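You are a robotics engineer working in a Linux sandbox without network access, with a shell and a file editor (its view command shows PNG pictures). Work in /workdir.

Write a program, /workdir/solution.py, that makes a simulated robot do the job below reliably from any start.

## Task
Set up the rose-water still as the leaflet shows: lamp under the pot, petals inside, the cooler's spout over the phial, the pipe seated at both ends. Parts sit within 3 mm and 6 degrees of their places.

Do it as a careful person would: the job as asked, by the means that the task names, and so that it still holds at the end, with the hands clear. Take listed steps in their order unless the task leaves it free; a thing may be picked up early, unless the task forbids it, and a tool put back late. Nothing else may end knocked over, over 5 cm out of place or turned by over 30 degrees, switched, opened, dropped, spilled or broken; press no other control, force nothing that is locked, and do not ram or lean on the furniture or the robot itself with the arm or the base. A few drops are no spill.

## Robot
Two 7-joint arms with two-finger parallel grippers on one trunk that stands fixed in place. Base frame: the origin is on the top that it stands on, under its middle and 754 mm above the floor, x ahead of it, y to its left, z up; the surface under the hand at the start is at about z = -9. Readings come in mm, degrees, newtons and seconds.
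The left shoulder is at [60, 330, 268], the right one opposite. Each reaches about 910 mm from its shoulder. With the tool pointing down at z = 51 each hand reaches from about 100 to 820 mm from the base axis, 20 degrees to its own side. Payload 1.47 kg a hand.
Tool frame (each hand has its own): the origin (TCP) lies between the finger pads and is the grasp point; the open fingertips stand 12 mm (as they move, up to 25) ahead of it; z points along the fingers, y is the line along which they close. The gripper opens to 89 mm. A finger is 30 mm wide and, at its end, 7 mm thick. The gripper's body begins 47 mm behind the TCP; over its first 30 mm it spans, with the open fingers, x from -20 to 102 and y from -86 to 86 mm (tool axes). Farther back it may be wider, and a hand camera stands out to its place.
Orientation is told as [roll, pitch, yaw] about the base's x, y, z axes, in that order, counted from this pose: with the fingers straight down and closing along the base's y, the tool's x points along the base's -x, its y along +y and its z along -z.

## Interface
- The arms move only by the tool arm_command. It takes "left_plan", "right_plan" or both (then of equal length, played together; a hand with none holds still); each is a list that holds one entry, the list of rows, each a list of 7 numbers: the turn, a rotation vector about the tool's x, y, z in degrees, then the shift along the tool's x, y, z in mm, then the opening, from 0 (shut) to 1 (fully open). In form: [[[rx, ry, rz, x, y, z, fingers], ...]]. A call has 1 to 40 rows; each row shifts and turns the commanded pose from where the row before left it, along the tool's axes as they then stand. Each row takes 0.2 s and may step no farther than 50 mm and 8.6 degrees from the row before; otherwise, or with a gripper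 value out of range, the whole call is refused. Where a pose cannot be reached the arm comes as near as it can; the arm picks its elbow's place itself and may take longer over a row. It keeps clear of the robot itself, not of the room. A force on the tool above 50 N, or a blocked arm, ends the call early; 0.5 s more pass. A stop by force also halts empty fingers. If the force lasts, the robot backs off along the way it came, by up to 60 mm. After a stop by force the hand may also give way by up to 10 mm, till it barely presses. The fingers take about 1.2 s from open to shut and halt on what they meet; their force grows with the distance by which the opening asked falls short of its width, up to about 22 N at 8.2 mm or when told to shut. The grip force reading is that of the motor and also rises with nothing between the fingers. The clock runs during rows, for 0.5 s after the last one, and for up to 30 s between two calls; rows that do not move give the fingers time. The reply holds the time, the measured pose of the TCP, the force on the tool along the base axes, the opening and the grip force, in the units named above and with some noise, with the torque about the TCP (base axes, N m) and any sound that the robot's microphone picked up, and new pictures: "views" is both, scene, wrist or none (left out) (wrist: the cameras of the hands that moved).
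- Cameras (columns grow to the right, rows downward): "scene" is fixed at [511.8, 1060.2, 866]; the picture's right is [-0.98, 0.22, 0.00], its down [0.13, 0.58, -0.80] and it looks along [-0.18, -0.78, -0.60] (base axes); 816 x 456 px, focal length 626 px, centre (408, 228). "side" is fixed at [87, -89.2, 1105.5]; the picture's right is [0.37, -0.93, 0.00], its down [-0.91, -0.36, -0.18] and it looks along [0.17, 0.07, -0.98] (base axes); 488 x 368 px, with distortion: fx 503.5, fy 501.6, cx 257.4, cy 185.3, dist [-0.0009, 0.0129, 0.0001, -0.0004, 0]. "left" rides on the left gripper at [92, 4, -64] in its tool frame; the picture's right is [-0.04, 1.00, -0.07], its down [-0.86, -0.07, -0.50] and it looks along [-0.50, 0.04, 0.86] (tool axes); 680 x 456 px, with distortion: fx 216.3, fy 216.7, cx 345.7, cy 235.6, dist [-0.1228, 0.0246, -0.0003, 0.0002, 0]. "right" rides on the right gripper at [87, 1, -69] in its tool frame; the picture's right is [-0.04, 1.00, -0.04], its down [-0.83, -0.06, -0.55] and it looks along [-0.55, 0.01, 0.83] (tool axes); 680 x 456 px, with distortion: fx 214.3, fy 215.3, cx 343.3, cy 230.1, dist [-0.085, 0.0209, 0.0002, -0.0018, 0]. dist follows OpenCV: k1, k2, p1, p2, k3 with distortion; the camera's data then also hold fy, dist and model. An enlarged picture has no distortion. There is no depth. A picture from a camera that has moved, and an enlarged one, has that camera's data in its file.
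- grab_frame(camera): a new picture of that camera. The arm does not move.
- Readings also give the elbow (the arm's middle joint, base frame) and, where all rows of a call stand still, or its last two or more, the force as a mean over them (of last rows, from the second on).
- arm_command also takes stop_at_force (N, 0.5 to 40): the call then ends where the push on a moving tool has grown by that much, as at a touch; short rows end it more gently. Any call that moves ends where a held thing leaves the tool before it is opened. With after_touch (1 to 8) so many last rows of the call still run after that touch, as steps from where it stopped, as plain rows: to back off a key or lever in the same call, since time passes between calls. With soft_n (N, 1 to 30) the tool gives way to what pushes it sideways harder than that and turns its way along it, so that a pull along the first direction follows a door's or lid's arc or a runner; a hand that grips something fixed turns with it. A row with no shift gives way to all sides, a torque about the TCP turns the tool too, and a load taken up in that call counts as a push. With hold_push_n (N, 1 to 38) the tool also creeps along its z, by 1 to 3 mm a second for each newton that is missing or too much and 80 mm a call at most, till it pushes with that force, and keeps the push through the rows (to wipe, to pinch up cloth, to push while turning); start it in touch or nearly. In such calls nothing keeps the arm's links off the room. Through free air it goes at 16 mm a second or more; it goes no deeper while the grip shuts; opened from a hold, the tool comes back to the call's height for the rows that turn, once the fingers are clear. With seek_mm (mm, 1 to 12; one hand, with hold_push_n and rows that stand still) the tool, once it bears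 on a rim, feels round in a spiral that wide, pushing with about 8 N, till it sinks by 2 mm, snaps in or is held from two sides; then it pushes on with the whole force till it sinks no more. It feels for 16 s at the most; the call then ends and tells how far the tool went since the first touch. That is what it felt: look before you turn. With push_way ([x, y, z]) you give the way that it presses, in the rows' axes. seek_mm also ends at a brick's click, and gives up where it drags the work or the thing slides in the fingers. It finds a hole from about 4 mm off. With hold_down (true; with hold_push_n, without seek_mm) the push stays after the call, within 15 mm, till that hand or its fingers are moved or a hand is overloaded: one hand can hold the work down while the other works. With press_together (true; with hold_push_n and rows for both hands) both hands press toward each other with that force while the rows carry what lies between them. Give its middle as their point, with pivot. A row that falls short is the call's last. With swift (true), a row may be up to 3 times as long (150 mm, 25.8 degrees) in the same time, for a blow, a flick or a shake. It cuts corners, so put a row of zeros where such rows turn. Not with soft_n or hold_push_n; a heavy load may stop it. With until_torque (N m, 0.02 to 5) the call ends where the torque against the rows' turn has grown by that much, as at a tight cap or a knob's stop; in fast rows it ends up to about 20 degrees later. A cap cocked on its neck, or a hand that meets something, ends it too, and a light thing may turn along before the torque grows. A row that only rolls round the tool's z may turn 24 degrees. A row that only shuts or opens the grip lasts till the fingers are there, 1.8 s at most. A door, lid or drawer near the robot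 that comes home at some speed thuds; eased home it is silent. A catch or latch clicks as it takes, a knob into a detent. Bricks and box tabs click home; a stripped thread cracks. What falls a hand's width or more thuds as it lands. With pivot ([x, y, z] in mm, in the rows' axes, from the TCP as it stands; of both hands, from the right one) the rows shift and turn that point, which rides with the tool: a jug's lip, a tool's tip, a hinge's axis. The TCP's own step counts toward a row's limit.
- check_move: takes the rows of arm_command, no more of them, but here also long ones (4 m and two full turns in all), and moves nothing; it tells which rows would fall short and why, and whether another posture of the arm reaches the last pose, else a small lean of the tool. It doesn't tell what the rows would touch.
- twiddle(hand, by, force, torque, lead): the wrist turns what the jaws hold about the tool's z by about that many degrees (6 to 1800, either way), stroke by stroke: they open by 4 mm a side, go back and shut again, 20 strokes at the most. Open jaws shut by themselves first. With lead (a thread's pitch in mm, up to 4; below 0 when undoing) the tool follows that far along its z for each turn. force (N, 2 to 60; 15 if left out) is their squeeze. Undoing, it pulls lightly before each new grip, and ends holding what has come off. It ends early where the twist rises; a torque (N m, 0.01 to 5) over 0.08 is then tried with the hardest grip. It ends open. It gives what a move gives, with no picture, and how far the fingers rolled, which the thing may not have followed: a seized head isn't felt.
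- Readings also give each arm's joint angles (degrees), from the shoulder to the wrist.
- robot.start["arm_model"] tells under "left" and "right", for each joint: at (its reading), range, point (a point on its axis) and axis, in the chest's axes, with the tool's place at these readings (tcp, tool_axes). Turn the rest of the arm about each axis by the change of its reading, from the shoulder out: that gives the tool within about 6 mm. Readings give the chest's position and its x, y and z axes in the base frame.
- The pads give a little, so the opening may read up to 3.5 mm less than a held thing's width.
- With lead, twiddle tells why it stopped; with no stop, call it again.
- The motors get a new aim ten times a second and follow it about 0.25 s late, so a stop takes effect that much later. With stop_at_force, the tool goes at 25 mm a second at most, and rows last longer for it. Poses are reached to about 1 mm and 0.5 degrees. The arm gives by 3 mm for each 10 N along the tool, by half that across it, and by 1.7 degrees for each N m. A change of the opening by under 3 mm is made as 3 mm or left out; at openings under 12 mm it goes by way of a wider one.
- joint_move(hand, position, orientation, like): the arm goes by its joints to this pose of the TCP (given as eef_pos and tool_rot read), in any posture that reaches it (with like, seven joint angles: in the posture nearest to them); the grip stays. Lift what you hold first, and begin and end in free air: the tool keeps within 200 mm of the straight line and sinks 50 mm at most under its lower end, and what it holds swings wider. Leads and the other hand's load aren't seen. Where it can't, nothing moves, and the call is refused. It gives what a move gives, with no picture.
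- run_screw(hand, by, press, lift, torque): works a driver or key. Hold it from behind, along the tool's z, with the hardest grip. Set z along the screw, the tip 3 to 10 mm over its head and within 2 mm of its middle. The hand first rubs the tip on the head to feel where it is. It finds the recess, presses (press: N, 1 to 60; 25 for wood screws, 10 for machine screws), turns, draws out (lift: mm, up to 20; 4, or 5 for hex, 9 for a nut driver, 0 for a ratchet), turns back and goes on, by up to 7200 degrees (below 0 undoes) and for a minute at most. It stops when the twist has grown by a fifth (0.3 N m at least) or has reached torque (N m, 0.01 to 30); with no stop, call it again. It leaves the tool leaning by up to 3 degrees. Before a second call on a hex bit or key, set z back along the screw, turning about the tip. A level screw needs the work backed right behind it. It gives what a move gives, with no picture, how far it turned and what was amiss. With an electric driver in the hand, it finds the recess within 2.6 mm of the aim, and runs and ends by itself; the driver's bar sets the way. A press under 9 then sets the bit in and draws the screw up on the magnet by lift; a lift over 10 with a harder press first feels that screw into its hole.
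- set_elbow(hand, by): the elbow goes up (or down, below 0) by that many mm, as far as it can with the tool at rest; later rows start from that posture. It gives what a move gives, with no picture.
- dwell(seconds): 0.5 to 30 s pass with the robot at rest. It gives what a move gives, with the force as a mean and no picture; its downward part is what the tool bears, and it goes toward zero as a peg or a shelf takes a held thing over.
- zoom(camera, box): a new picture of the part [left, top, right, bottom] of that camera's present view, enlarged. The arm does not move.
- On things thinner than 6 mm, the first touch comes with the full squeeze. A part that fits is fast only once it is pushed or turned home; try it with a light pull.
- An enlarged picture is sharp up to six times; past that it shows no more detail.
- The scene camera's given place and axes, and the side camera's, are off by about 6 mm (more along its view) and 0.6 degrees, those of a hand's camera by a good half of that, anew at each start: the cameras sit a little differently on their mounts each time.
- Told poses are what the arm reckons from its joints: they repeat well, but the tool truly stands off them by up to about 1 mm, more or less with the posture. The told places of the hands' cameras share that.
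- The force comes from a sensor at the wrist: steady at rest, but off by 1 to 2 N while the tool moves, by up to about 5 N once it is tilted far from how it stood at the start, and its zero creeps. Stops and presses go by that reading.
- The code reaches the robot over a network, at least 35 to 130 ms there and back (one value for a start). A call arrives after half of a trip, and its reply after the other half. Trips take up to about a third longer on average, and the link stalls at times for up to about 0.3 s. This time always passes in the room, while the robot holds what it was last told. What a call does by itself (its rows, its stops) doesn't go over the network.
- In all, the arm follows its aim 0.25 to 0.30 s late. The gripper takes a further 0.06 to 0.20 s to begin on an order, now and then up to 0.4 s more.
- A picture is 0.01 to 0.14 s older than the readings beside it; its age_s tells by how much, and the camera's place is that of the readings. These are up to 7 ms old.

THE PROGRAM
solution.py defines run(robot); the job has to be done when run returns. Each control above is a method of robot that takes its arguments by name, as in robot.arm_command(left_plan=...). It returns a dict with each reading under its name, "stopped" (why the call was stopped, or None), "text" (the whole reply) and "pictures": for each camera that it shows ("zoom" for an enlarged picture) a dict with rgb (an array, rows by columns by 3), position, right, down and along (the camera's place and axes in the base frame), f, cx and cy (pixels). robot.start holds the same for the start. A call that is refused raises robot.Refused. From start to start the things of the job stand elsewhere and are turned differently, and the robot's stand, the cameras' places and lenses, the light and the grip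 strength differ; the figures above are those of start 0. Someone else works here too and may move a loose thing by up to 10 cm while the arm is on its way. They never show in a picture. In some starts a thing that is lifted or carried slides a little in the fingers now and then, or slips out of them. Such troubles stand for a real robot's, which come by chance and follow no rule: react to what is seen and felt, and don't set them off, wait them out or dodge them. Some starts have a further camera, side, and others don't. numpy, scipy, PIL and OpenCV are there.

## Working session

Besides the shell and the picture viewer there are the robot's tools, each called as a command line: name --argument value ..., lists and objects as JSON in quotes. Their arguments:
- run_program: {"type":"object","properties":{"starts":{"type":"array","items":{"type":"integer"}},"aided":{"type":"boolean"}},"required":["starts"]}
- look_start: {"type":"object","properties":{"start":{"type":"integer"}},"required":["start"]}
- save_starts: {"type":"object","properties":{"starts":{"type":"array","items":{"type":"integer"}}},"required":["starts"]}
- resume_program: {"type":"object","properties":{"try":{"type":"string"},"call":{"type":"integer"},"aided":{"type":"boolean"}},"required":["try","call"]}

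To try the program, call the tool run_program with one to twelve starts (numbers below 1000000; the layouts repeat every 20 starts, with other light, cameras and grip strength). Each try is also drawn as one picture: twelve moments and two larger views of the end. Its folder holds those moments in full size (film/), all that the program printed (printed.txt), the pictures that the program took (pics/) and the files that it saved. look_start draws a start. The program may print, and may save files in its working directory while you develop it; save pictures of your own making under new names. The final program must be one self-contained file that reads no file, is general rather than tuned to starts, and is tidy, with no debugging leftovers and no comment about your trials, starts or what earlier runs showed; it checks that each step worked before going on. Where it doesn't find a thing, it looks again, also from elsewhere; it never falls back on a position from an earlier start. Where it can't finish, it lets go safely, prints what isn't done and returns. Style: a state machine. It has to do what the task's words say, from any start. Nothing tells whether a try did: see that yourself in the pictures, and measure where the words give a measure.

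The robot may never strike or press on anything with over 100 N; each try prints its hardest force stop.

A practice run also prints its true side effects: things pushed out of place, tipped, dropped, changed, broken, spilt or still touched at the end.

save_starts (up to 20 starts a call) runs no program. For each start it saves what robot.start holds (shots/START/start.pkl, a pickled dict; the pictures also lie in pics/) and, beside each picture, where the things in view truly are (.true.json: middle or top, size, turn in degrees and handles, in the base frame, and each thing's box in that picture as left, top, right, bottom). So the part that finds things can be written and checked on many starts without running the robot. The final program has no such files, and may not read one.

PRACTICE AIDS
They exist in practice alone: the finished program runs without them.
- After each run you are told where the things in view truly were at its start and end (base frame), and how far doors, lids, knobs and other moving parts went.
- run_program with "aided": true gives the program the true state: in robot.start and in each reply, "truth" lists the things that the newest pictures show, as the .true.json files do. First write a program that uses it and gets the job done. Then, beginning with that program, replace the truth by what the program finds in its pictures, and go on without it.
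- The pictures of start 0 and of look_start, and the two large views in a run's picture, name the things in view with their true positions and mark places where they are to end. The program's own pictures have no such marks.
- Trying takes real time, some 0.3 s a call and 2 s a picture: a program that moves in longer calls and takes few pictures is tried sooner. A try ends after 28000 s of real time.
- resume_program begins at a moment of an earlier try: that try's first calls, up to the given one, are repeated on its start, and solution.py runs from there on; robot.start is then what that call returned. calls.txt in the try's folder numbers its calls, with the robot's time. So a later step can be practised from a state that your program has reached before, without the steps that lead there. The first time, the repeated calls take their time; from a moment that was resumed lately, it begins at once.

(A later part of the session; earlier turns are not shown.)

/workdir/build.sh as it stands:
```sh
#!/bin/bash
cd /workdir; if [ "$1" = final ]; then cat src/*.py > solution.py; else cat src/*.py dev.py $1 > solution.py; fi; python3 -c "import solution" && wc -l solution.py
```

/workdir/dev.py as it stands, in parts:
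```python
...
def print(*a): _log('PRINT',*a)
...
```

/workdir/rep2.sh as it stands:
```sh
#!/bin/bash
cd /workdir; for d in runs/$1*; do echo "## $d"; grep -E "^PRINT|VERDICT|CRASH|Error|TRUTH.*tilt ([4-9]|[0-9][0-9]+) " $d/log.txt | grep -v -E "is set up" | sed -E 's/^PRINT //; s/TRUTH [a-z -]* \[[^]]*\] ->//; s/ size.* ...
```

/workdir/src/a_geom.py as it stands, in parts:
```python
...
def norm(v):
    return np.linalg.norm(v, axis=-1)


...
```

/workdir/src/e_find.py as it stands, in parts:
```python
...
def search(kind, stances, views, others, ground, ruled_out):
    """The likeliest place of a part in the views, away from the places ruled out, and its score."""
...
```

View /workdir/runs/027_start1208/film.png

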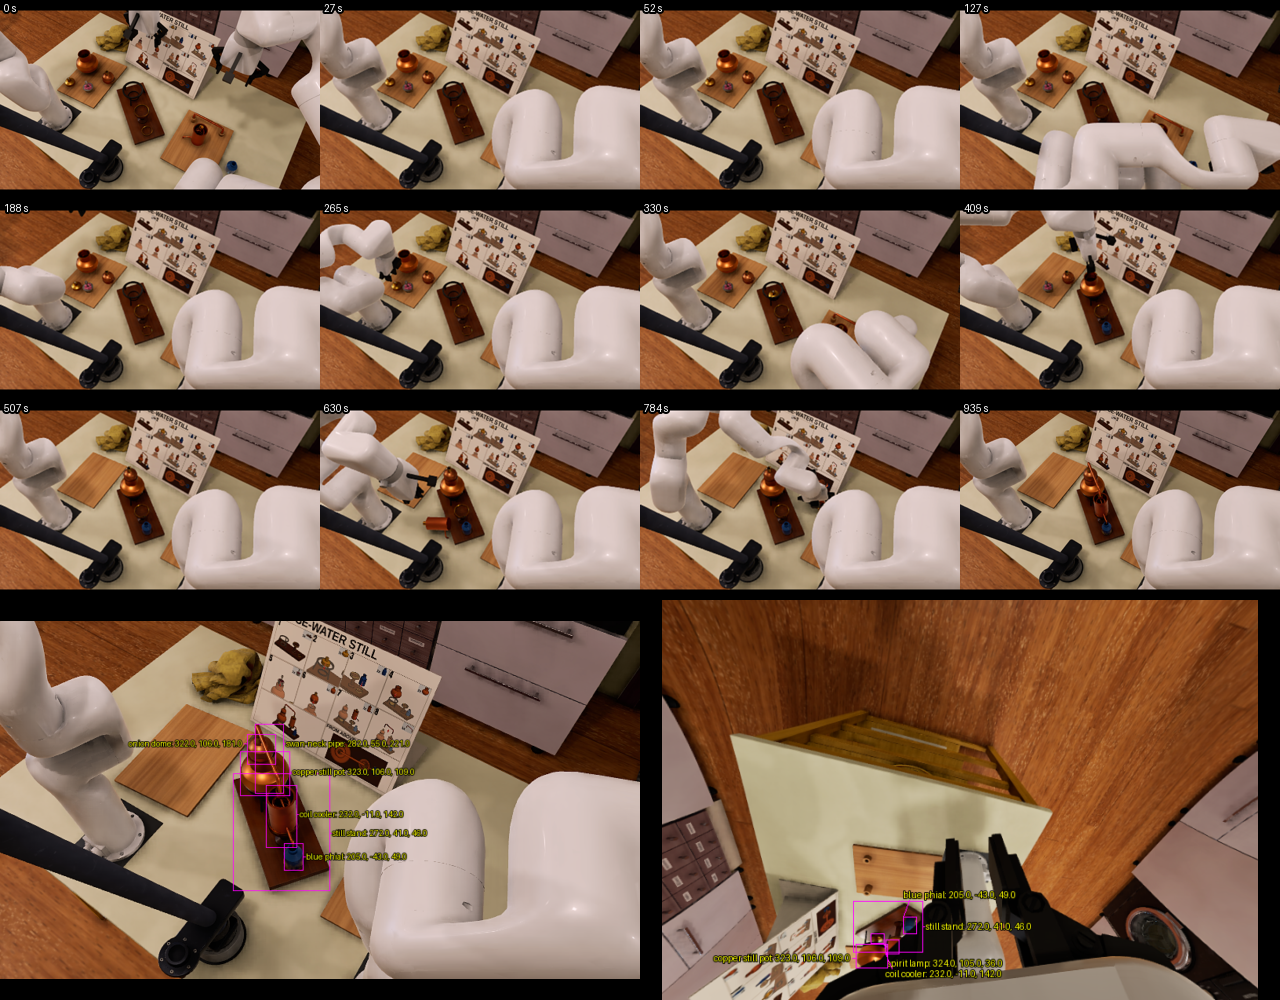

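```bash
cd /workdir && cat > w/vstat.py <<'E'
import glob,re,numpy as np,sys
np.set_printoptions(precision=2,suppress=True)
D={}; S={}
for f in sorted(sum((glob.glob(f'/workdir/runs/{r}*/log.txt') for r in sys.argv[1:]),[])):
    t=open(f).read(); v=re.search(r'VERDICT.* OK',t)
    if not v: continue
    for n,d,a in re.findall(r'(\w+):([\d.]+)/(\d+)',v.group()): D.setdefault(n,[]).append((float(d),int(a),f.split('/')[3]))
for n,v in D.items():
    d=np.array([x[0] for x in v]); a=np.array([x[1] for x in v])
    print(n,len(d),'mean',d.mean().round(2),'q90',np.quantile(d,.9).round(2),'worst',sorted(v)[-3:],'angles',np.bincount(a))
E
python3 w/vstat.py 020 024 025 026; python3 - <<'E'
import json,glob
f=glob.glob('/workdir/shots/0/**/*.true.json',recursive=True)[0]; d=json.load(open(f)); print(json.dumps(d)[:900])
E
./build.sh
```

```text
lamp 45 mean 1.02 q90 1.66 worst [(1.8, 0, '024_start105'), (1.8, 0, '025_start125'), (1.9, 0, '026_start122')] angles [45]
phial 45 mean 1.02 q90 1.46 worst [(1.5, 0, '025_start112'), (1.5, 0, '025_start119'), (1.7, 0, '024_start107')] angles [45]
pot 45 mean 0.88 q90 1.4 worst [(1.4, 1, '024_start105'), (1.5, 0, '025_start78'), (1.5, 1, '025_start116')] angles [19 26]
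basket 45 mean 1.22 q90 1.8 worst [(1.9, 0, '020_start71'), (2.0, 1, '024_start104'), (2.3, 1, '020_start65')] angles [19 26]
dome 45 mean 1.39 q90 2.0 worst [(2.4, 0, '026_start135'), (2.4, 1, '024_start101'), (2.7, 0, '024_start107')] angles [19 26]
cooler 45 mean 1.05 q90 1.6 worst [(1.8, 3, '024_start104'), (1.9, 0, '026_start145'), (2.2, 4, '020_start68')] angles [18 20  5  1  1]
pipe 45 mean 1.06 q90 1.66 worst [(1.9, 0, '020_start86'), (2.1, 1, '024_start101'), (2.1, 1, '025_start118')] angles [25 19  1]
{"time_s": 0.0, "things": [{"name": "still stand", "centre": [229.0, -32.0, 36.0], "size": [284.0, 129.0, 90.0], "yaw": 23.0, "tilt": 0, "foot_top_z": [-9.0, 81.0], "box": [224, 143, 285, 271]}, {"name": "spirit lamp", "centre": [215.0, 384.0, 13.0], "size": [45.0, 45.0, 37.0], "yaw": -113.0, "tilt": 11, "foot_top_z": [-11.0, 37.0], "box": [71, 134, 92, 155]}, {"name": "blue phial", "centre": [186.0, -383.0, 25.0], "size": [38.0, 38.0, 61.0], "yaw": 62.0, "tilt": 13, "foot_top_z": [-11.0, 61.0]}, {"name": "copper still pot", "centre": [430.0, 298.0, 48.0], "size": [106.0, 103.0, 98.0], "yaw": 5.0, "tilt": 0, "foot_top_z": [-2.0, 97.0], "box": [127, 46, 175, 92]}, {"name": "petal basket", "centre": [299.0, 215.0, 30.0], "size": [47.0, 47.0, 62.0], "yaw": -140.0, "tilt": 0, "foot_top_z": [-2.0, 61.0], "box": [152, 125, 174, 146]}, {"name": "onion dome", "centre": [373.0, 179.0, 31.0], "siz
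1876 solution.py
```

run_program --starts '[1202,1208,1210,1206]' --aided true

```text
start 1202: the program ran to its end; ended at 520 s after 368 calls; force stops 0; side effects: none; picture: runs/028_start1202/film.png
truly, at the start (base frame, mm): still stand middle [278.0, -35.0, 41.0], turned -174.0 degrees; spirit lamp middle [183.0, 429.0, 22.0], turned 109.0 degrees; blue phial middle [226.0, -277.0, 34.0], turned 113.0 degrees; copper still pot middle [308.0, 490.0, 49.0], turned 12.0 degrees; petal basket middle [234.0, 340.0, 35.0], turned 40.0 degrees; onion dome middle [322.0, 352.0, 36.0], turned -110.0 degrees; coil cooler middle [347.0, -149.0, 59.0], turned 106.0 degrees; swan-neck pipe middle [429.0, -221.0, 37.0], turned -87.0 degrees; still leaflet middle [583.0, 85.0, 119.0], turned -89.0 degrees; pipe board middle [345.0, -226.0, 13.0], turned -87.0 degrees; pot board middle [291.0, 351.0, 0.0], turned -86.0 degrees; small yellow t-shirt middle [548.0, 465.0, 28.0], its own corners (two of the hem, then the upper outer ends) [[626.0, 475.0, -2.0], [555.0, 462.0, -2.0], [491.0, 560.0, -3.0], [608.0, 392.0, -3.0]], the middle of its top edge [462.0, 481.0, 1.0], 20% lying open
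truly, at the end (base frame, mm): still stand middle [278.0, -35.0, 41.0], turned -174.0 degrees; spirit lamp middle [357.0, -27.0, 32.0], turned -5.0 degrees; blue phial middle [173.0, -45.0, 44.0], turned 138.0 degrees; copper still pot middle [357.0, -27.0, 102.0], turned -132.0 degrees; petal basket middle [358.0, -28.0, 139.0], turned -14.0 degrees; onion dome middle [357.0, -27.0, 171.0], turned -164.0 degrees; coil cooler middle [213.0, -40.0, 134.0], turned -176.0 degrees; swan-neck pipe middle [293.0, -33.0, 210.0], turned -175.0 degrees

start 1208: the program ran to its end; ended at 539 s after 382 calls; force stops 0; side effects: none; picture: runs/028_start1208/film.png
truly, at the start (base frame, mm): still stand middle [272.0, 41.0, 46.0], turned -128.0 degrees; spirit lamp middle [231.0, 412.0, 28.0], turned 128.0 degrees; blue phial middle [242.0, -404.0, 32.0], turned 121.0 degrees; copper still pot middle [352.0, 401.0, 59.0], turned -152.0 degrees; petal basket middle [248.0, 310.0, 41.0], turned -145.0 degrees; onion dome middle [341.0, 265.0, 42.0], turned 88.0 degrees; coil cooler middle [277.0, -225.0, 65.0], turned 114.0 degrees; swan-neck pipe middle [358.0, -250.0, 42.0], turned -89.0 degrees; still leaflet middle [572.0, 64.0, 132.0], turned -95.0 degrees; pipe board middle [271.0, -252.0, 18.0], turned -89.0 degrees; pot board middle [316.0, 342.0, 4.0], turned -87.0 degrees
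truly, at the end (base frame, mm): still stand middle [272.0, 41.0, 46.0], turned -128.0 degrees; spirit lamp middle [323.0, 105.0, 36.0], turned 120.0 degrees; blue phial middle [205.0, -44.0, 49.0], turned -169.0 degrees; copper still pot middle [323.0, 106.0, 109.0], turned 159.0 degrees; petal basket middle [324.0, 105.0, 147.0], turned 177.0 degrees; onion dome middle [324.0, 106.0, 181.0], turned 66.0 degrees; coil cooler middle [230.0, -10.0, 142.0], turned -129.0 degrees; swan-neck pipe middle [283.0, 55.0, 221.0], turned -129.0 degrees

start 1210: the program ran to its end; ended at 531 s after 362 calls; force stops 0; side effects: none; picture: runs/028_start1210/film.png
truly, at the start (base frame, mm): still stand middle [362.0, 17.0, 44.0], turned 106.0 degrees; spirit lamp middle [259.0, 412.0, 26.0], turned 52.0 degrees; blue phial middle [202.0, -344.0, 37.0], turned 176.0 degrees; copper still pot middle [407.0, 404.0, 56.0], turned -80.0 degrees; petal basket middle [242.0, 301.0, 38.0], turned 76.0 degrees; onion dome middle [359.0, 282.0, 39.0], turned 106.0 degrees; coil cooler middle [284.0, -204.0, 62.0], turned -87.0 degrees; swan-neck pipe middle [382.0, -277.0, 40.0], turned -92.0 degrees; still leaflet middle [584.0, -30.0, 124.0], turned -96.0 degrees; pipe board middle [297.0, -274.0, 16.0], turned -92.0 degrees; pot board middle [342.0, 337.0, 3.0], turned -97.0 degrees; small yellow t-shirt middle [600.0, 374.0, 31.0], its own corners (two of the hem, then the upper outer ends) [[679.0, 374.0, 1.0], [606.0, 370.0, 1.0], [556.0, 476.0, 0.0], [650.0, 294.0, 0.0]], the middle of its top edge [517.0, 402.0, 4.0], 20% lying open
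truly, at the end (base frame, mm): still stand middle [362.0, 17.0, 44.0], turned 106.0 degrees; spirit lamp middle [384.0, -60.0, 34.0], turned -22.0 degrees; blue phial middle [332.0, 118.0, 47.0], turned -79.0 degrees; copper still pot middle [384.0, -60.0, 105.0], turned -155.0 degrees; petal basket middle [384.0, -60.0, 141.0], turned 47.0 degrees; onion dome middle [383.0, -60.0, 174.0], turned 62.0 degrees; coil cooler middle [344.0, 79.0, 137.0], turned 107.0 degrees; swan-neck pipe middle [366.0, 1.0, 213.0], turned 105.0 degrees

start 1206: the program ran to its end; ended at 579 s after 397 calls; force stops 0; side effects: none; picture: runs/028_start1206/film.png
truly, at the start (base frame, mm): still stand middle [214.0, 130.0, 42.0], turned 89.0 degrees; spirit lamp middle [214.0, 504.0, 24.0], turned 81.0 degrees; blue phial middle [215.0, -335.0, 15.0], turned 180.0 degrees; copper still pot middle [372.0, 530.0, 55.0], turned 156.0 degrees; petal basket middle [210.0, 386.0, 37.0], turned 96.0 degrees; onion dome middle [303.0, 345.0, 38.0], turned 110.0 degrees; coil cooler middle [284.0, -96.0, 62.0], turned 157.0 degrees; swan-neck pipe middle [406.0, -160.0, 39.0], turned -83.0 degrees; pipe board middle [318.0, -171.0, 14.0], turned -83.0 degrees; still leaflet middle [588.0, 202.0, 121.0], turned -86.0 degrees; pot board middle [275.0, 436.0, 0.0], turned -79.0 degrees; small yellow t-shirt middle [541.0, 518.0, 28.0], its own corners (two of the hem, then the upper outer ends) [[620.0, 529.0, -3.0], [548.0, 515.0, -3.0], [485.0, 613.0, -3.0], [601.0, 446.0, -3.0]], the middle of its top edge [456.0, 535.0, 1.0], 20% lying open
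truly, at the end (base frame, mm): still stand middle [214.0, 130.0, 42.0], turned 89.0 degrees; spirit lamp middle [214.0, 47.0, 33.0], turned -9.0 degrees; blue phial middle [216.0, 239.0, 45.0], turned 170.0 degrees; copper still pot middle [214.0, 47.0, 106.0], turned 50.0 degrees; petal basket middle [213.0, 48.0, 144.0], turned 20.0 degrees; onion dome middle [212.0, 47.0, 178.0], turned 44.0 degrees; coil cooler middle [216.0, 197.0, 140.0], turned 88.0 degrees; swan-neck pipe middle [214.0, 113.0, 219.0], turned 88.0 degrees
```

```bash
cd /workdir && ./rep2.sh 028 14 130; cat > w/sheet.py <<'E'
import sys,glob,cv2,numpy as np,re
d,a,b=sys.argv[1],int(sys.argv[2]),int(sys.argv[3])
T={int(l.split()[0]):l.split()[1] for l in open(f'/workdir/runs/{d}/calls.txt') if l[0].isdigit()}
fs=[f for f in sorted(glob.glob(f'/workdir/runs/{d}/pics/*_zoom.png')) if a<=int(f.split('/')[-1][:3])<=b]
ims=[]
for f in fs:
    n=int(f.split('/')[-1][:3]); im=cv2.resize(cv2.imread(f),(226,152),interpolation=cv2.INTER_AREA)
    cv2.putText(im,f'{n} {T.get(n)}',(3,14),0,.45,(0,255,0),1); ims.append(im)
while len(ims)%7: ims.append(ims[0]*0)
cv2.imwrite('/workdir/w/sheet.png',np.vstack([np.hstack(ims[i:i+7]) for i in range(0,len(ims),7)])); print(len(fs))
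E
python3 w/sheet.py 027_start1208 309 560
```

```text
## runs/028_start1202
VERDICT lamp:1/0 phial:1/0 pot:0.6/1 basket:1.5/1 dome:0.6/1 cooler:1.9/2 pipe:1.4/1 OK t=519.6
## runs/028_start1206
VERDICT lamp:1.4/0 phial:1.3/0 pot:1.2/1 basket:1.4/1 dome:1.8/1 cooler:1.8/2 pipe:1.2/2 OK t=578.9
## runs/028_start1208
VERDICT lamp:0.7/0 phial:0.8/0 pot:0.6/0 basket:1.2/0 dome:1.4/0 cooler:1.4/1 pipe:0.9/1 OK t=539
## runs/028_start1210
VERDICT lamp:0.6/0 phial:1.1/0 pot:0.8/1 basket:0.6/1 dome:1.5/1 cooler:0.4/1 pipe:0.7/1 OK t=531.1
58
```

View /workdir/w/sheet.png

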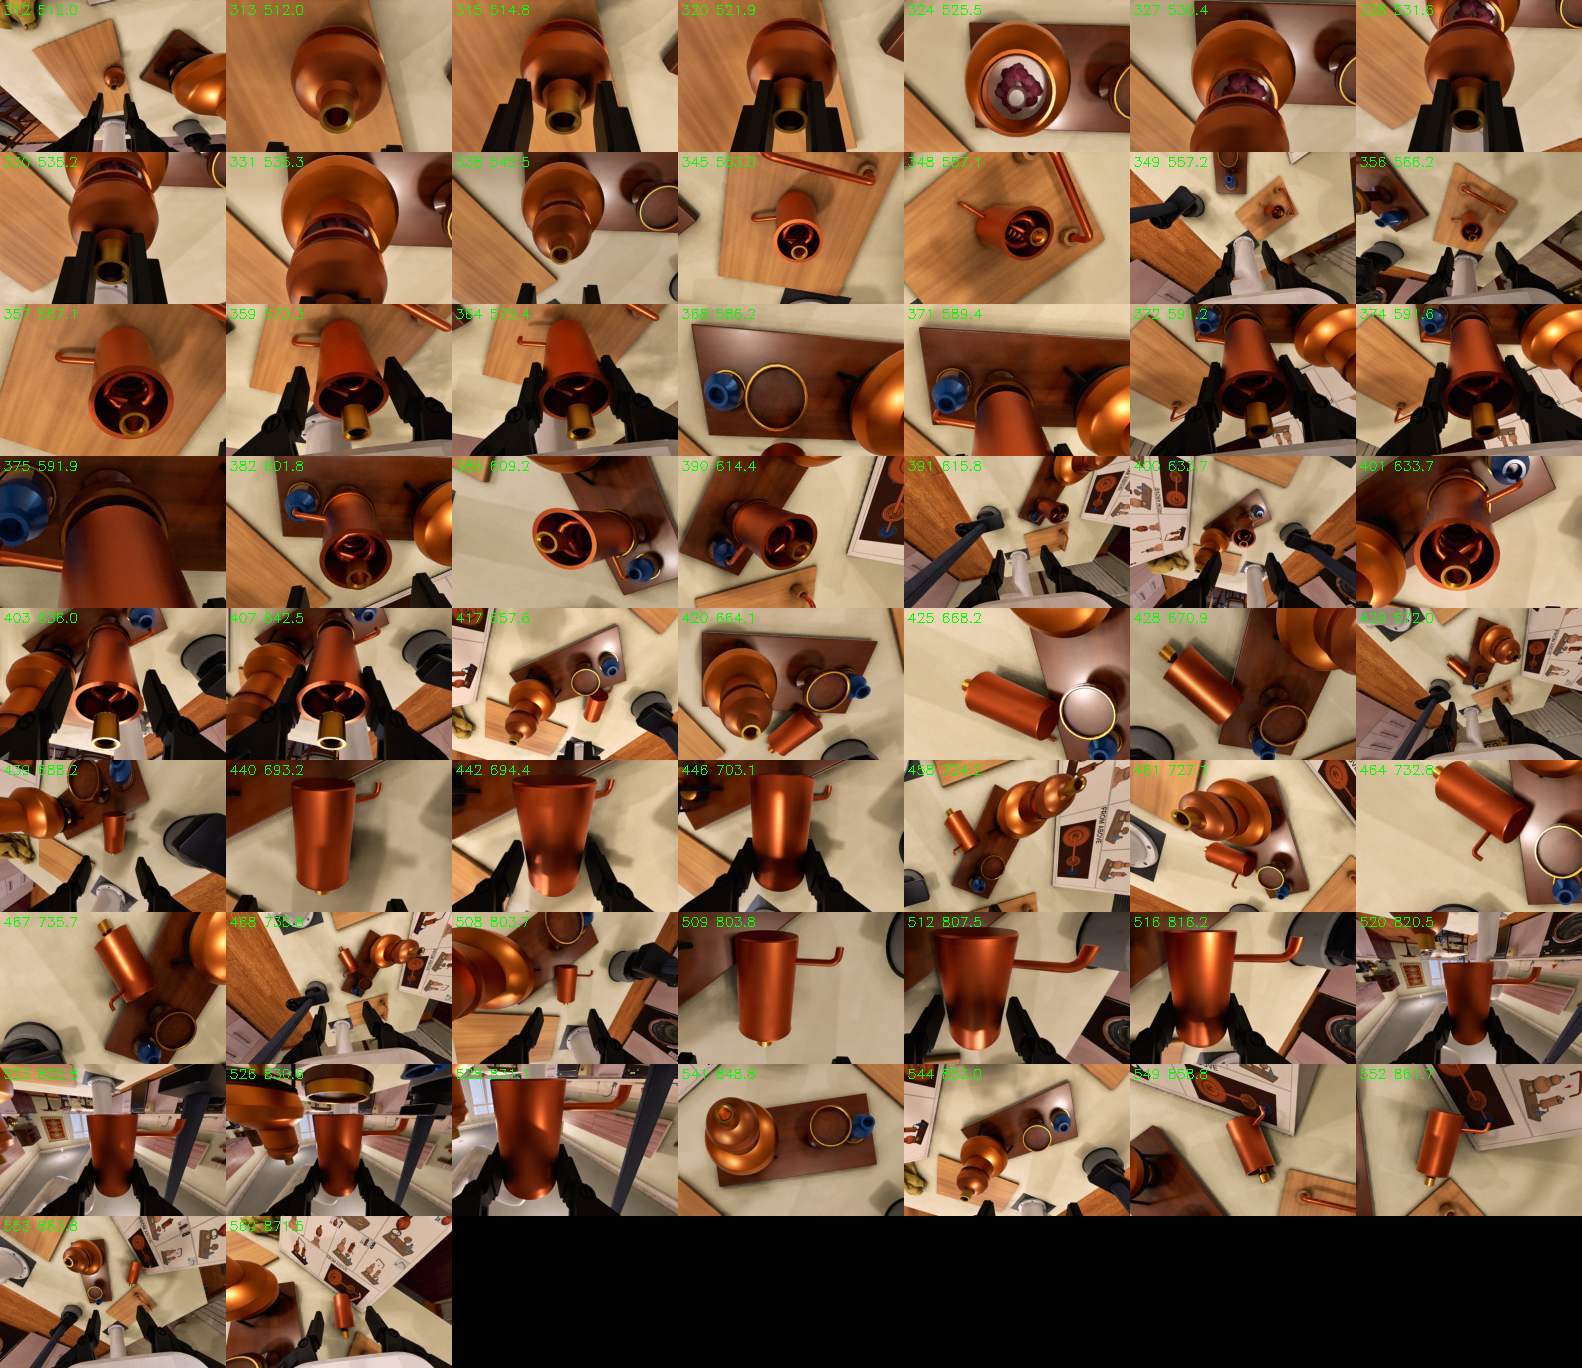

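```bash
cd /workdir && cat > w/margin.py <<'E'
import glob,re,numpy as np,sys
np.set_printoptions(precision=2,suppress=True,linewidth=160)
num=r'-?\d+\.?\d*(?:e-?\d+)?'
rows=[];first={}
for f in sorted(sum((glob.glob(f'/workdir/runs/{r}*/log.txt') for r in sys.argv[1:]),[])):
    t=open(f).read()
    if not re.search(r'VERDICT.* OK',t): continue
    head,last=t.rsplit('== INSPECT',1); S={}
    for n,v,tl in re.findall(r'seated (\w+) \w+ \[([^\]]*)\] tilt ([\d.]+)',last): S[n]=(np.array(v.split(),float),float(tl))
    C={}
    for blk in head.split('== ')[1:]:
        if blk.startswith('CHECK'):
            for n,v,tl in re.findall(r'seated (\w+) \w+ \[([^\]]*)\] tilt ([\d.]+)',blk): C[n]=(np.array(v.split(),float),float(tl))
    rows.append((f.split('/')[3],S,C))
for n in 'lamp phial pot basket dome cooler pipe'.split():
    for lab,k in (('check',2),('final',1)):
        a=np.array([np.r_[np.hypot(*r[k][n][0][:2]),r[k][n][0][2],r[k][n][1]] for r in rows if n in r[k]])
        if len(a): print(f'{n:7}{lab}',len(a),'xy q50/90/max',np.quantile(a[:,0],[.5,.9,1]),'z',np.quantile(a[:,1],[0,.5,1]),'tilt',np.quantile(a[:,2],[.5,.9,1]))
E
python3 w/margin.py 020 024 025 026 028
cat > w/margin2.py <<'E'
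import glob,re,numpy as np,sys,pickle
np.set_printoptions(precision=2,suppress=True,linewidth=160)
out=[]
for f in sorted(sum((glob.glob(f'/workdir/runs/{r}*/log.txt') for r in sys.argv[1:]),[])):
    t=open(f).read()
    if not re.search(r'VERDICT.* OK',t): continue
    try: F=pickle.load(open(f.replace('log.txt','fits.pkl'),'rb'))
    except Exception: continue
    ids={n:int(i) for i,n in re.findall(r'fit#(\d+) (\w+)',t.rsplit('== INSPECT',1)[1])}
    _,R,T,h=F[ids['stand']][1]; s=h/95.8; o=[]
    for n,x in (('pot',-85),('dome',-85),('cooler',50),('pipe',-17.5)):
        if n not in ids: o+=[np.nan]*2; continue
        _,r,tt,hh=F[ids[n]][1]; o+=list((R.T@(tt+r[:,2]*hh/2-T)-[x*s,0,0])[:2])
    out.append(o); v=re.search(r'dome:([\d.]+).*pipe:([\d.]+)',t)
    if np.hypot(*o[2:4])>1.7 or float(v[1])>2: print(f.split('/')[3],np.array(o),v[1],v[2])
a=np.array(out).reshape(-1,4,2); print(len(a),np.nanmean(a,0).ravel(),np.nanstd(a,0).ravel(),np.nanquantile(np.linalg.norm(a,axis=2),[.5,.9,1],axis=0).T)
E
python3 w/margin2.py 020 024 025 026 028; df -h /workdir | tail -1
```

```text
lamp   check 49 xy q50/90/max [0.57 0.99 1.18] z [-0.66  0.23  0.9 ] tilt [0.2 0.4 0.6]
phial  check 49 xy q50/90/max [0.55 1.05 1.16] z [-1.07 -0.34  0.91] tilt [0.2  0.62 0.9 ]
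phial  final 49 xy q50/90/max [0.52 1.21 1.44] z [-1.41 -0.03  1.88] tilt [0.6  1.12 1.2 ]
pot    check 49 xy q50/90/max [0.62 0.87 1.02] z [-0.59  0.02  0.88] tilt [0.6 1.1 1.5]
pot    final 49 xy q50/90/max [0.86 1.3  1.39] z [-1.52 -0.39  0.77] tilt [0.8 1.6 2.3]
basket check 49 xy q50/90/max [1.29 1.83 2.  ] z [-0.3   0.2   0.78] tilt [0.2 0.5 0.6]
dome   check 49 xy q50/90/max [0.75 1.2  1.71] z [-1.37 -0.04  1.34] tilt [0.3 0.6 0.8]
dome   final 49 xy q50/90/max [1.04 1.77 2.38] z [-0.66  0.27  1.16] tilt [0.6 1.2 1.6]
cooler check 49 xy q50/90/max [0.51 0.88 1.42] z [-1.16 -0.14  0.39] tilt [0.2 0.4 1. ]
cooler final 49 xy q50/90/max [0.78 1.06 2.02] z [-1.27 -0.48  0.74] tilt [0.3 0.5 1.2]
pipe   check 49 xy q50/90/max [0.87 1.49 2.24] z [-2.6  -0.55  0.69] tilt [1.  1.6 2.1]
pipe   final 49 xy q50/90/max [0.54 0.85 1.09] z [-1.42 -0.69 -0.19] tilt [0.5  1.22 2.  ]
020_start89 [ 0.3  -0.48 -0.09 -1.75  0.77 -0.35  0.16 -1.6 ] 1.6 1.4
024_start101 [ 0.08  0.65 -0.45  1.62  0.58  0.45 -0.63  0.31] 2.4 2.1
024_start102 [-1.36  0.27 -1.7   0.98 -0.81 -0.06 -0.88 -0.51] 1.2 0.7
024_start104 [-0.27  0.98  0.14  2.02 -0.41  0.74  0.11  2.  ] 1.0 1.2
024_start107 [-0.48  0.13 -0.33 -1.32 -0.86 -0.27 -0.71 -1.14] 2.7 1.3
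025_start118 [-0.86  0.03 -0.29  1.41 -0.24 -0.85  0.44  0.4 ] 2.2 2.1
026_start123 [-0.15  0.2  -0.9   1.6   0.39 -0.35  0.05 -0.21] 1.6 1.2
026_start135 [-0.35  0.25  0.52  0.65 -0.5   0.03  0.68  1.03] 2.4 1.4
028_start1206 [-1.1  -0.13 -1.47  1.44 -0.35 -1.19 -0.5   0.65] 1.8 1.2
49 [-0.46  0.3  -0.28  0.29  0.03  0.09  0.05  0.15] [0.46 0.53 0.68 0.96 0.62 0.49 0.67 0.78] [[0.86 1.3  1.39]
 [1.17 1.69 2.06]
 [0.78 1.06 2.02]
 [0.9  1.64 2.01]]
/dev/vda        252G   19G   63G  24% /
```

```bash
cd /workdir && ./build.sh final && cmp solution.py w/final_v1.py && echo same
```

```text
1766 solution.py
same
```

run_program --starts '[52012,7313,90414,31515,8816,64217,2718,47119,15503,77705,36010,9926]'

```text
start 52012: the program ran to its end; ended at 540 s after 378 calls; force stops 0; side effects: none; picture: runs/029_start52012/film.png
truly, at the start (base frame, mm): still stand middle [255.0, -40.0, 43.0], turned -92.0 degrees; spirit lamp middle [175.0, 280.0, 25.0], turned 151.0 degrees; blue phial middle [249.0, -403.0, 37.0], turned -56.0 degrees; copper still pot middle [368.0, 361.0, 55.0], turned 127.0 degrees; petal basket middle [262.0, 261.0, 38.0], turned -108.0 degrees; onion dome middle [326.0, 255.0, 39.0], turned 85.0 degrees; coil cooler middle [317.0, -244.0, 61.0], turned 173.0 degrees; swan-neck pipe middle [417.0, -282.0, 40.0], turned -81.0 degrees; still leaflet middle [591.0, 55.0, 125.0], turned -82.0 degrees; pipe board middle [334.0, -295.0, 16.0], turned -81.0 degrees
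truly, at the end (base frame, mm): still stand middle [255.0, -40.0, 43.0], turned -92.0 degrees; spirit lamp middle [257.0, 38.0, 34.0], turned 164.0 degrees; blue phial middle [252.0, -142.0, 46.0], turned 46.0 degrees; copper still pot middle [257.0, 39.0, 103.0], turned 66.0 degrees; petal basket middle [258.0, 38.0, 139.0], turned -139.0 degrees; onion dome middle [258.0, 39.0, 172.0], turned 39.0 degrees; coil cooler middle [254.0, -103.0, 135.0], turned -92.0 degrees; swan-neck pipe middle [257.0, -23.0, 210.0], turned -92.0 degrees
pot: it does not seem to sit in its place
The still is set up.

start 7313: the program ran to its end; ended at 526 s after 364 calls; force stops 0; side effects: none; picture: runs/029_start7313/film.png
truly, at the start (base frame, mm): still stand middle [243.0, -17.0, 41.0], turned -118.0 degrees; spirit lamp middle [186.0, 346.0, 21.0], turned -32.0 degrees; blue phial middle [286.0, -433.0, 34.0], turned -60.0 degrees; copper still pot middle [325.0, 325.0, 53.0], turned -51.0 degrees; petal basket middle [212.0, 161.0, 30.0], turned -144.0 degrees; onion dome middle [300.0, 224.0, 35.0], turned -7.0 degrees; coil cooler middle [330.0, -249.0, 59.0], turned 37.0 degrees; swan-neck pipe middle [431.0, -307.0, 37.0], turned -79.0 degrees; still leaflet middle [591.0, 14.0, 127.0], turned -81.0 degrees; pipe board middle [347.0, -324.0, 12.0], turned -79.0 degrees; pot board middle [305.0, 290.0, -1.0], turned -88.0 degrees
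truly, at the end (base frame, mm): still stand middle [243.0, -17.0, 41.0], turned -118.0 degrees; spirit lamp middle [281.0, 55.0, 31.0], turned -106.0 degrees; blue phial middle [192.0, -111.0, 43.0], turned 17.0 degrees; copper still pot middle [281.0, 55.0, 103.0], turned -94.0 degrees; petal basket middle [280.0, 56.0, 140.0], turned -96.0 degrees; onion dome middle [281.0, 55.0, 174.0], turned -36.0 degrees; coil cooler middle [212.0, -74.0, 136.0], turned -119.0 degrees; swan-neck pipe middle [251.0, -2.0, 213.0], turned -118.0 degrees
The still is set up.

start 90414: the program ran to its end; ended at 547 s after 360 calls; force stops 0; side effects: none; picture: runs/029_start90414/film.png
truly, at the start (base frame, mm): still stand middle [251.0, 82.0, 43.0], turned 81.0 degrees; spirit lamp middle [207.0, 477.0, 26.0], turned 50.0 degrees; blue phial middle [256.0, -277.0, 37.0], turned 49.0 degrees; copper still pot middle [329.0, 455.0, 56.0], turned 103.0 degrees; petal basket middle [181.0, 312.0, 38.0], turned 26.0 degrees; onion dome middle [282.0, 343.0, 39.0], turned 47.0 degrees; coil cooler middle [372.0, -128.0, 61.0], turned -13.0 degrees; swan-neck pipe middle [441.0, -210.0, 40.0], turned -80.0 degrees; still leaflet middle [587.0, 127.0, 130.0], turned -82.0 degrees; pipe board middle [358.0, -225.0, 16.0], turned -80.0 degrees; pot board middle [280.0, 383.0, 3.0], turned -84.0 degrees; small yellow t-shirt middle [534.0, 482.0, 31.0], its own corners (two of the hem, then the upper outer ends) [[612.0, 495.0, 0.0], [541.0, 479.0, 0.0], [474.0, 574.0, 0.0], [597.0, 411.0, 0.0]], the middle of its top edge [448.0, 495.0, 4.0], 20% lying open
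truly, at the end (base frame, mm): still stand middle [251.0, 82.0, 43.0], turned 81.0 degrees; spirit lamp middle [238.0, 3.0, 34.0], turned -64.0 degrees; blue phial middle [268.0, 186.0, 46.0], turned 114.0 degrees; copper still pot middle [238.0, 4.0, 104.0], turned 18.0 degrees; petal basket middle [239.0, 4.0, 140.0], turned 32.0 degrees; onion dome middle [238.0, 4.0, 173.0], turned -23.0 degrees; coil cooler middle [262.0, 146.0, 136.0], turned 80.0 degrees; swan-neck pipe middle [249.0, 66.0, 211.0], turned 80.0 degrees
The still is set up.

start 31515: the program ran to its end; ended at 544 s after 361 calls; force stops 0; side effects: none; picture: runs/029_start31515/film.png
truly, at the start (base frame, mm): still stand middle [277.0, 94.0, 40.0], turned -14.0 degrees; spirit lamp middle [201.0, 363.0, 22.0], turned -128.0 degrees; blue phial middle [188.0, -422.0, 26.0], turned -176.0 degrees; copper still pot middle [388.0, 444.0, 53.0], turned -61.0 degrees; petal basket middle [244.0, 268.0, 35.0], turned 88.0 degrees; onion dome middle [297.0, 332.0, 36.0], turned 144.0 degrees; coil cooler middle [302.0, -186.0, 59.0], turned 84.0 degrees; swan-neck pipe middle [414.0, -261.0, 37.0], turned -85.0 degrees; still leaflet middle [570.0, 34.0, 126.0], turned -88.0 degrees; pipe board middle [329.0, -268.0, 13.0], turned -85.0 degrees; pot board middle [301.0, 340.0, -1.0], turned -87.0 degrees
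truly, at the end (base frame, mm): still stand middle [277.0, 94.0, 40.0], turned -14.0 degrees; spirit lamp middle [200.0, 114.0, 31.0], turned 143.0 degrees; blue phial middle [380.0, 68.0, 43.0], turned -10.0 degrees; copper still pot middle [199.0, 114.0, 102.0], turned -150.0 degrees; petal basket middle [200.0, 114.0, 139.0], turned 44.0 degrees; onion dome middle [200.0, 115.0, 173.0], turned 87.0 degrees; coil cooler middle [340.0, 79.0, 135.0], turned -15.0 degrees; swan-neck pipe middle [262.0, 99.0, 212.0], turned -14.0 degrees
The still is set up.

start 8816: the program ran to its end; ended at 518 s after 317 calls; force stops 0; side effects: none; picture: runs/029_start8816/film.png
truly, at the start (base frame, mm): still stand middle [297.0, 35.0, 42.0], turned 4.0 degrees; spirit lamp middle [142.0, 424.0, 20.0], turned 158.0 degrees; blue phial middle [302.0, -337.0, 35.0], turned -31.0 degrees; copper still pot middle [321.0, 441.0, 54.0], turned 76.0 degrees; petal basket middle [273.0, 322.0, 36.0], turned -34.0 degrees; onion dome middle [344.0, 216.0, 37.0], turned -146.0 degrees; coil cooler middle [356.0, -172.0, 61.0], turned 45.0 degrees; swan-neck pipe middle [457.0, -272.0, 38.0], turned -80.0 degrees; pipe board middle [371.0, -287.0, 14.0], turned -80.0 degrees; still leaflet middle [596.0, 52.0, 119.0], turned -86.0 degrees; pot board middle [305.0, 326.0, 0.0], turned -85.0 degrees; small yellow t-shirt middle [556.0, 409.0, 28.0], its own corners (two of the hem, then the upper outer ends) [[635.0, 420.0, -2.0], [563.0, 406.0, -2.0], [499.0, 503.0, -3.0], [617.0, 337.0, -3.0]], the middle of its top edge [471.0, 425.0, 1.0], 20% lying open
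truly, at the end (base frame, mm): still stand middle [297.0, 35.0, 42.0], turned 4.0 degrees; spirit lamp middle [168.0, 363.0, 23.0], turned 110.0 degrees; blue phial middle [302.0, -337.0, 35.0], turned -31.0 degrees; copper still pot middle [321.0, 441.0, 54.0], turned 76.0 degrees; petal basket middle [291.0, 313.0, 36.0], turned -29.0 degrees; onion dome middle [344.0, 216.0, 37.0], turned -146.0 degrees; coil cooler middle [356.0, -172.0, 61.0], turned 45.0 degrees; swan-neck pipe middle [457.0, -272.0, 38.0], turned -80.0 degrees
lamp: the move was stopped in row 22 (left hand): the held thing left the tool; the commanded pose is now the measured one
lamp: it is no longer where it was
lamp: no longer where last seen: basket
lamp: the fingers missed it
lamp: the fingers missed it
lamp: the fingers missed it
lamp: the fingers missed it
lamp: the fingers missed it
lamp: the fingers missed it
Not done, not in place: lamp, phial, pot, basket, dome, cooler, pipe.

start 64217: the program ran to its end; ended at 683 s after 442 calls; force stops 0; side effects: none; picture: runs/029_start64217/film.png
truly, at the start (base frame, mm): still stand middle [257.0, -91.0, 42.0], turned 163.0 degrees; spirit lamp middle [301.0, 290.0, 22.0], turned -82.0 degrees; blue phial middle [231.0, -434.0, 35.0], turned 68.0 degrees; copper still pot middle [392.0, 346.0, 54.0], turned -78.0 degrees; petal basket middle [237.0, 192.0, 35.0], turned 8.0 degrees; onion dome middle [335.0, 207.0, 36.0], turned -179.0 degrees; coil cooler middle [333.0, -317.0, 61.0], turned -153.0 degrees; swan-neck pipe middle [427.0, -335.0, 38.0], turned -78.0 degrees; still leaflet middle [595.0, 16.0, 124.0], turned -86.0 degrees; pipe board middle [341.0, -354.0, 13.0], turned -78.0 degrees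; pot board middle [330.0, 249.0, -1.0], turned -92.0 degrees
truly, at the end (base frame, mm): still stand middle [257.0, -91.0, 42.0], turned 163.0 degrees; spirit lamp middle [337.0, -115.0, 32.0], turned -129.0 degrees; blue phial middle [152.0, -59.0, 45.0], turned 129.0 degrees; copper still pot middle [337.0, -115.0, 106.0], turned -140.0 degrees; petal basket middle [337.0, -115.0, 144.0], turned -8.0 degrees; onion dome middle [337.0, -115.0, 178.0], turned 165.0 degrees; coil cooler middle [193.0, -71.0, 140.0], turned 163.0 degrees; swan-neck pipe middle [273.0, -96.0, 219.0], turned 163.0 degrees
cooler: it is no longer where it was
cooler: cannot find: cooler
The still is set up.

start 2718: the program ran to its end; ended at 561 s after 361 calls; force stops 0; side effects: none; picture: runs/029_start2718/film.png
truly, at the start (base frame, mm): still stand middle [197.0, -23.0, 36.0], turned 118.0 degrees; spirit lamp middle [219.0, 279.0, 17.0], turned -116.0 degrees; blue phial middle [185.0, -405.0, 30.0], turned 62.0 degrees; copper still pot middle [344.0, 382.0, 48.0], turned -103.0 degrees; petal basket middle [288.0, 188.0, 30.0], turned 5.0 degrees; onion dome middle [338.0, 242.0, 31.0], turned 92.0 degrees; coil cooler middle [309.0, -266.0, 55.0], turned -162.0 degrees; swan-neck pipe middle [384.0, -331.0, 32.0], turned -95.0 degrees; still leaflet middle [591.0, -25.0, 119.0], turned -92.0 degrees; pipe board middle [298.0, -322.0, 8.0], turned -95.0 degrees; small yellow t-shirt middle [613.0, 322.0, 22.0], its own corners (two of the hem, then the upper outer ends) [[692.0, 320.0, -8.0], [620.0, 318.0, -8.0], [572.0, 424.0, -8.0], [662.0, 241.0, -8.0]], the middle of its top edge [532.0, 352.0, -4.0], 20% lying open; pot board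 middle [323.0, 307.0, -6.0], turned -79.0 degrees
truly, at the end (base frame, mm): still stand middle [197.0, -23.0, 36.0], turned 118.0 degrees; spirit lamp middle [235.0, -95.0, 27.0], turned 167.0 degrees; blue phial middle [147.0, 72.0, 39.0], turned 60.0 degrees; copper still pot middle [235.0, -95.0, 99.0], turned 149.0 degrees; petal basket middle [235.0, -95.0, 136.0], turned -26.0 degrees; onion dome middle [234.0, -95.0, 169.0], turned 30.0 degrees; coil cooler middle [167.0, 36.0, 132.0], turned 116.0 degrees; swan-neck pipe middle [204.0, -37.0, 209.0], turned 117.0 degrees
The still is set up.

start 47119: the program ran to its end; ended at 537 s after 369 calls; force stops 0; side effects: none; picture: runs/029_start47119/film.png
truly, at the start (base frame, mm): still stand middle [275.0, -44.0, 40.0], turned -90.0 degrees; spirit lamp middle [210.0, 317.0, 21.0], turned -165.0 degrees; blue phial middle [229.0, -359.0, 33.0], turned 71.0 degrees; copper still pot middle [367.0, 344.0, 52.0], turned 81.0 degrees; petal basket middle [183.0, 250.0, 34.0], turned -177.0 degrees; onion dome middle [279.0, 181.0, 35.0], turned -112.0 degrees; coil cooler middle [272.0, -254.0, 59.0], turned -28.0 degrees; swan-neck pipe middle [353.0, -326.0, 36.0], turned -87.0 degrees; still leaflet middle [557.0, -41.0, 119.0], turned -90.0 degrees; pipe board middle [265.0, -330.0, 11.0], turned -87.0 degrees
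truly, at the end (base frame, mm): still stand middle [275.0, -44.0, 40.0], turned -90.0 degrees; spirit lamp middle [275.0, 39.0, 30.0], turned 29.0 degrees; blue phial middle [274.0, -152.0, 42.0], turned 145.0 degrees; copper still pot middle [276.0, 39.0, 103.0], turned 21.0 degrees; petal basket middle [277.0, 39.0, 141.0], turned 167.0 degrees; onion dome middle [276.0, 39.0, 175.0], turned -127.0 degrees; coil cooler middle [275.0, -110.0, 136.0], turned -89.0 degrees; swan-neck pipe middle [275.0, -27.0, 215.0], turned -91.0 degrees
The still is set up.

start 15503: the program ran to its end; ended at 540 s after 360 calls; force stops 0; side effects: none; picture: runs/029_start15503/film.png
truly, at the start (base frame, mm): still stand middle [236.0, 65.0, 40.0], turned 166.0 degrees; spirit lamp middle [272.0, 514.0, 21.0], turned 85.0 degrees; blue phial middle [303.0, -277.0, 34.0], turned -158.0 degrees; copper still pot middle [379.0, 545.0, 50.0], turned -99.0 degrees; petal basket middle [293.0, 316.0, 35.0], turned -156.0 degrees; onion dome middle [342.0, 335.0, 36.0], turned -131.0 degrees; coil cooler middle [330.0, -179.0, 59.0], turned -65.0 degrees; swan-neck pipe middle [414.0, -182.0, 37.0], turned -84.0 degrees; pipe board middle [327.0, -191.0, 12.0], turned -84.0 degrees; still leaflet middle [587.0, 92.0, 121.0], turned -93.0 degrees; pot board middle [304.0, 420.0, -2.0], turned -91.0 degrees
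truly, at the end (base frame, mm): still stand middle [236.0, 65.0, 40.0], turned 166.0 degrees; spirit lamp middle [316.0, 46.0, 31.0], turned -19.0 degrees; blue phial middle [130.0, 91.0, 43.0], turned 173.0 degrees; copper still pot middle [316.0, 46.0, 104.0], turned 128.0 degrees; petal basket middle [317.0, 45.0, 142.0], turned 176.0 degrees; onion dome middle [316.0, 46.0, 176.0], turned 176.0 degrees; coil cooler middle [170.0, 81.0, 138.0], turned 168.0 degrees; swan-neck pipe middle [252.0, 62.0, 216.0], turned 167.0 degrees
The still is set up.

start 77705: the program ran to its end; ended at 544 s after 360 calls; force stops 0; side effects: none; picture: runs/029_start77705/film.png
truly, at the start (base frame, mm): still stand middle [321.0, 4.0, 37.0], turned 156.0 degrees; spirit lamp middle [219.0, 417.0, 19.0], turned -142.0 degrees; blue phial middle [303.0, -307.0, 31.0], turned 60.0 degrees; copper still pot middle [440.0, 415.0, 50.0], turned 90.0 degrees; petal basket middle [246.0, 295.0, 32.0], turned -144.0 degrees; onion dome middle [362.0, 282.0, 33.0], turned -11.0 degrees; coil cooler middle [332.0, -204.0, 56.0], turned -26.0 degrees; swan-neck pipe middle [398.0, -238.0, 34.0], turned -98.0 degrees; pipe board middle [314.0, -226.0, 10.0], turned -98.0 degrees; still leaflet middle [613.0, 38.0, 116.0], turned -90.0 degrees; pot board middle [361.0, 378.0, -3.0], turned -96.0 degrees
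truly, at the end (base frame, mm): still stand middle [321.0, 4.0, 37.0], turned 156.0 degrees; spirit lamp middle [395.0, -30.0, 28.0], turned 149.0 degrees; blue phial middle [226.0, 47.0, 40.0], turned -174.0 degrees; copper still pot middle [394.0, -29.0, 99.0], turned 20.0 degrees; petal basket middle [395.0, -29.0, 135.0], turned -168.0 degrees; onion dome middle [394.0, -29.0, 168.0], turned -52.0 degrees; coil cooler middle [263.0, 31.0, 131.0], turned 155.0 degrees; swan-neck pipe middle [336.0, -2.0, 207.0], turned 156.0 degrees
The still is set up.

start 36010: the program ran to its end; ended at 685 s after 481 calls; force stops 0; side effects: none; picture: runs/029_start36010/film.png
truly, at the start (base frame, mm): still stand middle [362.0, 17.0, 44.0], turned 106.0 degrees; spirit lamp middle [259.0, 412.0, 26.0], turned 52.0 degrees; blue phial middle [202.0, -344.0, 37.0], turned 176.0 degrees; copper still pot middle [407.0, 404.0, 56.0], turned -80.0 degrees; petal basket middle [242.0, 301.0, 38.0], turned 76.0 degrees; onion dome middle [359.0, 282.0, 39.0], turned 106.0 degrees; coil cooler middle [284.0, -204.0, 62.0], turned -87.0 degrees; swan-neck pipe middle [382.0, -277.0, 40.0], turned -92.0 degrees; still leaflet middle [584.0, -30.0, 124.0], turned -96.0 degrees; pipe board middle [297.0, -274.0, 16.0], turned -92.0 degrees; pot board middle [342.0, 337.0, 3.0], turned -97.0 degrees; small yellow t-shirt middle [600.0, 374.0, 31.0], its own corners (two of the hem, then the upper outer ends) [[679.0, 374.0, 1.0], [606.0, 370.0, 1.0], [556.0, 476.0, 0.0], [650.0, 294.0, 0.0]], the middle of its top edge [517.0, 402.0, 4.0], 20% lying open
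truly, at the end (base frame, mm): still stand middle [362.0, 17.0, 44.0], turned 106.0 degrees; spirit lamp middle [384.0, -60.0, 34.0], turned 39.0 degrees; blue phial middle [333.0, 118.0, 47.0], turned -62.0 degrees; copper still pot middle [384.0, -60.0, 105.0], turned -139.0 degrees; petal basket middle [384.0, -61.0, 141.0], turned 48.0 degrees; onion dome middle [383.0, -61.0, 174.0], turned 77.0 degrees; coil cooler middle [344.0, 78.0, 137.0], turned 105.0 degrees; swan-neck pipe middle [365.0, 0.0, 213.0], turned 106.0 degrees
lamp: no longer where last seen: lamp
The still is set up.

start 9926: the program ran to its end; ended at 614 s after 395 calls; force stops 0; side effects: none; picture: runs/029_start9926/film.png
truly, at the start (base frame, mm): still stand middle [214.0, 130.0, 42.0], turned 89.0 degrees; spirit lamp middle [213.0, 504.0, 24.0], turned 81.0 degrees; blue phial middle [215.0, -335.0, 15.0], turned 180.0 degrees; copper still pot middle [372.0, 531.0, 55.0], turned 156.0 degrees; petal basket middle [210.0, 386.0, 37.0], turned 96.0 degrees; onion dome middle [303.0, 345.0, 38.0], turned 110.0 degrees; coil cooler middle [284.0, -96.0, 62.0], turned 157.0 degrees; swan-neck pipe middle [406.0, -160.0, 39.0], turned -83.0 degrees; still leaflet middle [588.0, 203.0, 121.0], turned -86.0 degrees; pipe board middle [319.0, -170.0, 14.0], turned -83.0 degrees; small yellow t-shirt middle [541.0, 519.0, 28.0], its own corners (two of the hem, then the upper outer ends) [[620.0, 529.0, -3.0], [548.0, 516.0, -3.0], [485.0, 614.0, -3.0], [601.0, 446.0, -3.0]], the middle of its top edge [456.0, 535.0, 1.0], 20% lying open; pot board middle [275.0, 436.0, 0.0], turned -79.0 degrees
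truly, at the end (base frame, mm): still stand middle [214.0, 130.0, 42.0], turned 89.0 degrees; spirit lamp middle [214.0, 46.0, 33.0], turned -39.0 degrees; blue phial middle [215.0, 239.0, 45.0], turned 49.0 degrees; copper still pot middle [214.0, 47.0, 106.0], turned 50.0 degrees; petal basket middle [214.0, 46.0, 144.0], turned 21.0 degrees; onion dome middle [213.0, 46.0, 178.0], turned 38.0 degrees; coil cooler middle [215.0, 196.0, 140.0], turned 89.0 degrees; swan-neck pipe middle [214.0, 111.0, 219.0], turned 89.0 degrees
The still is set up.
```

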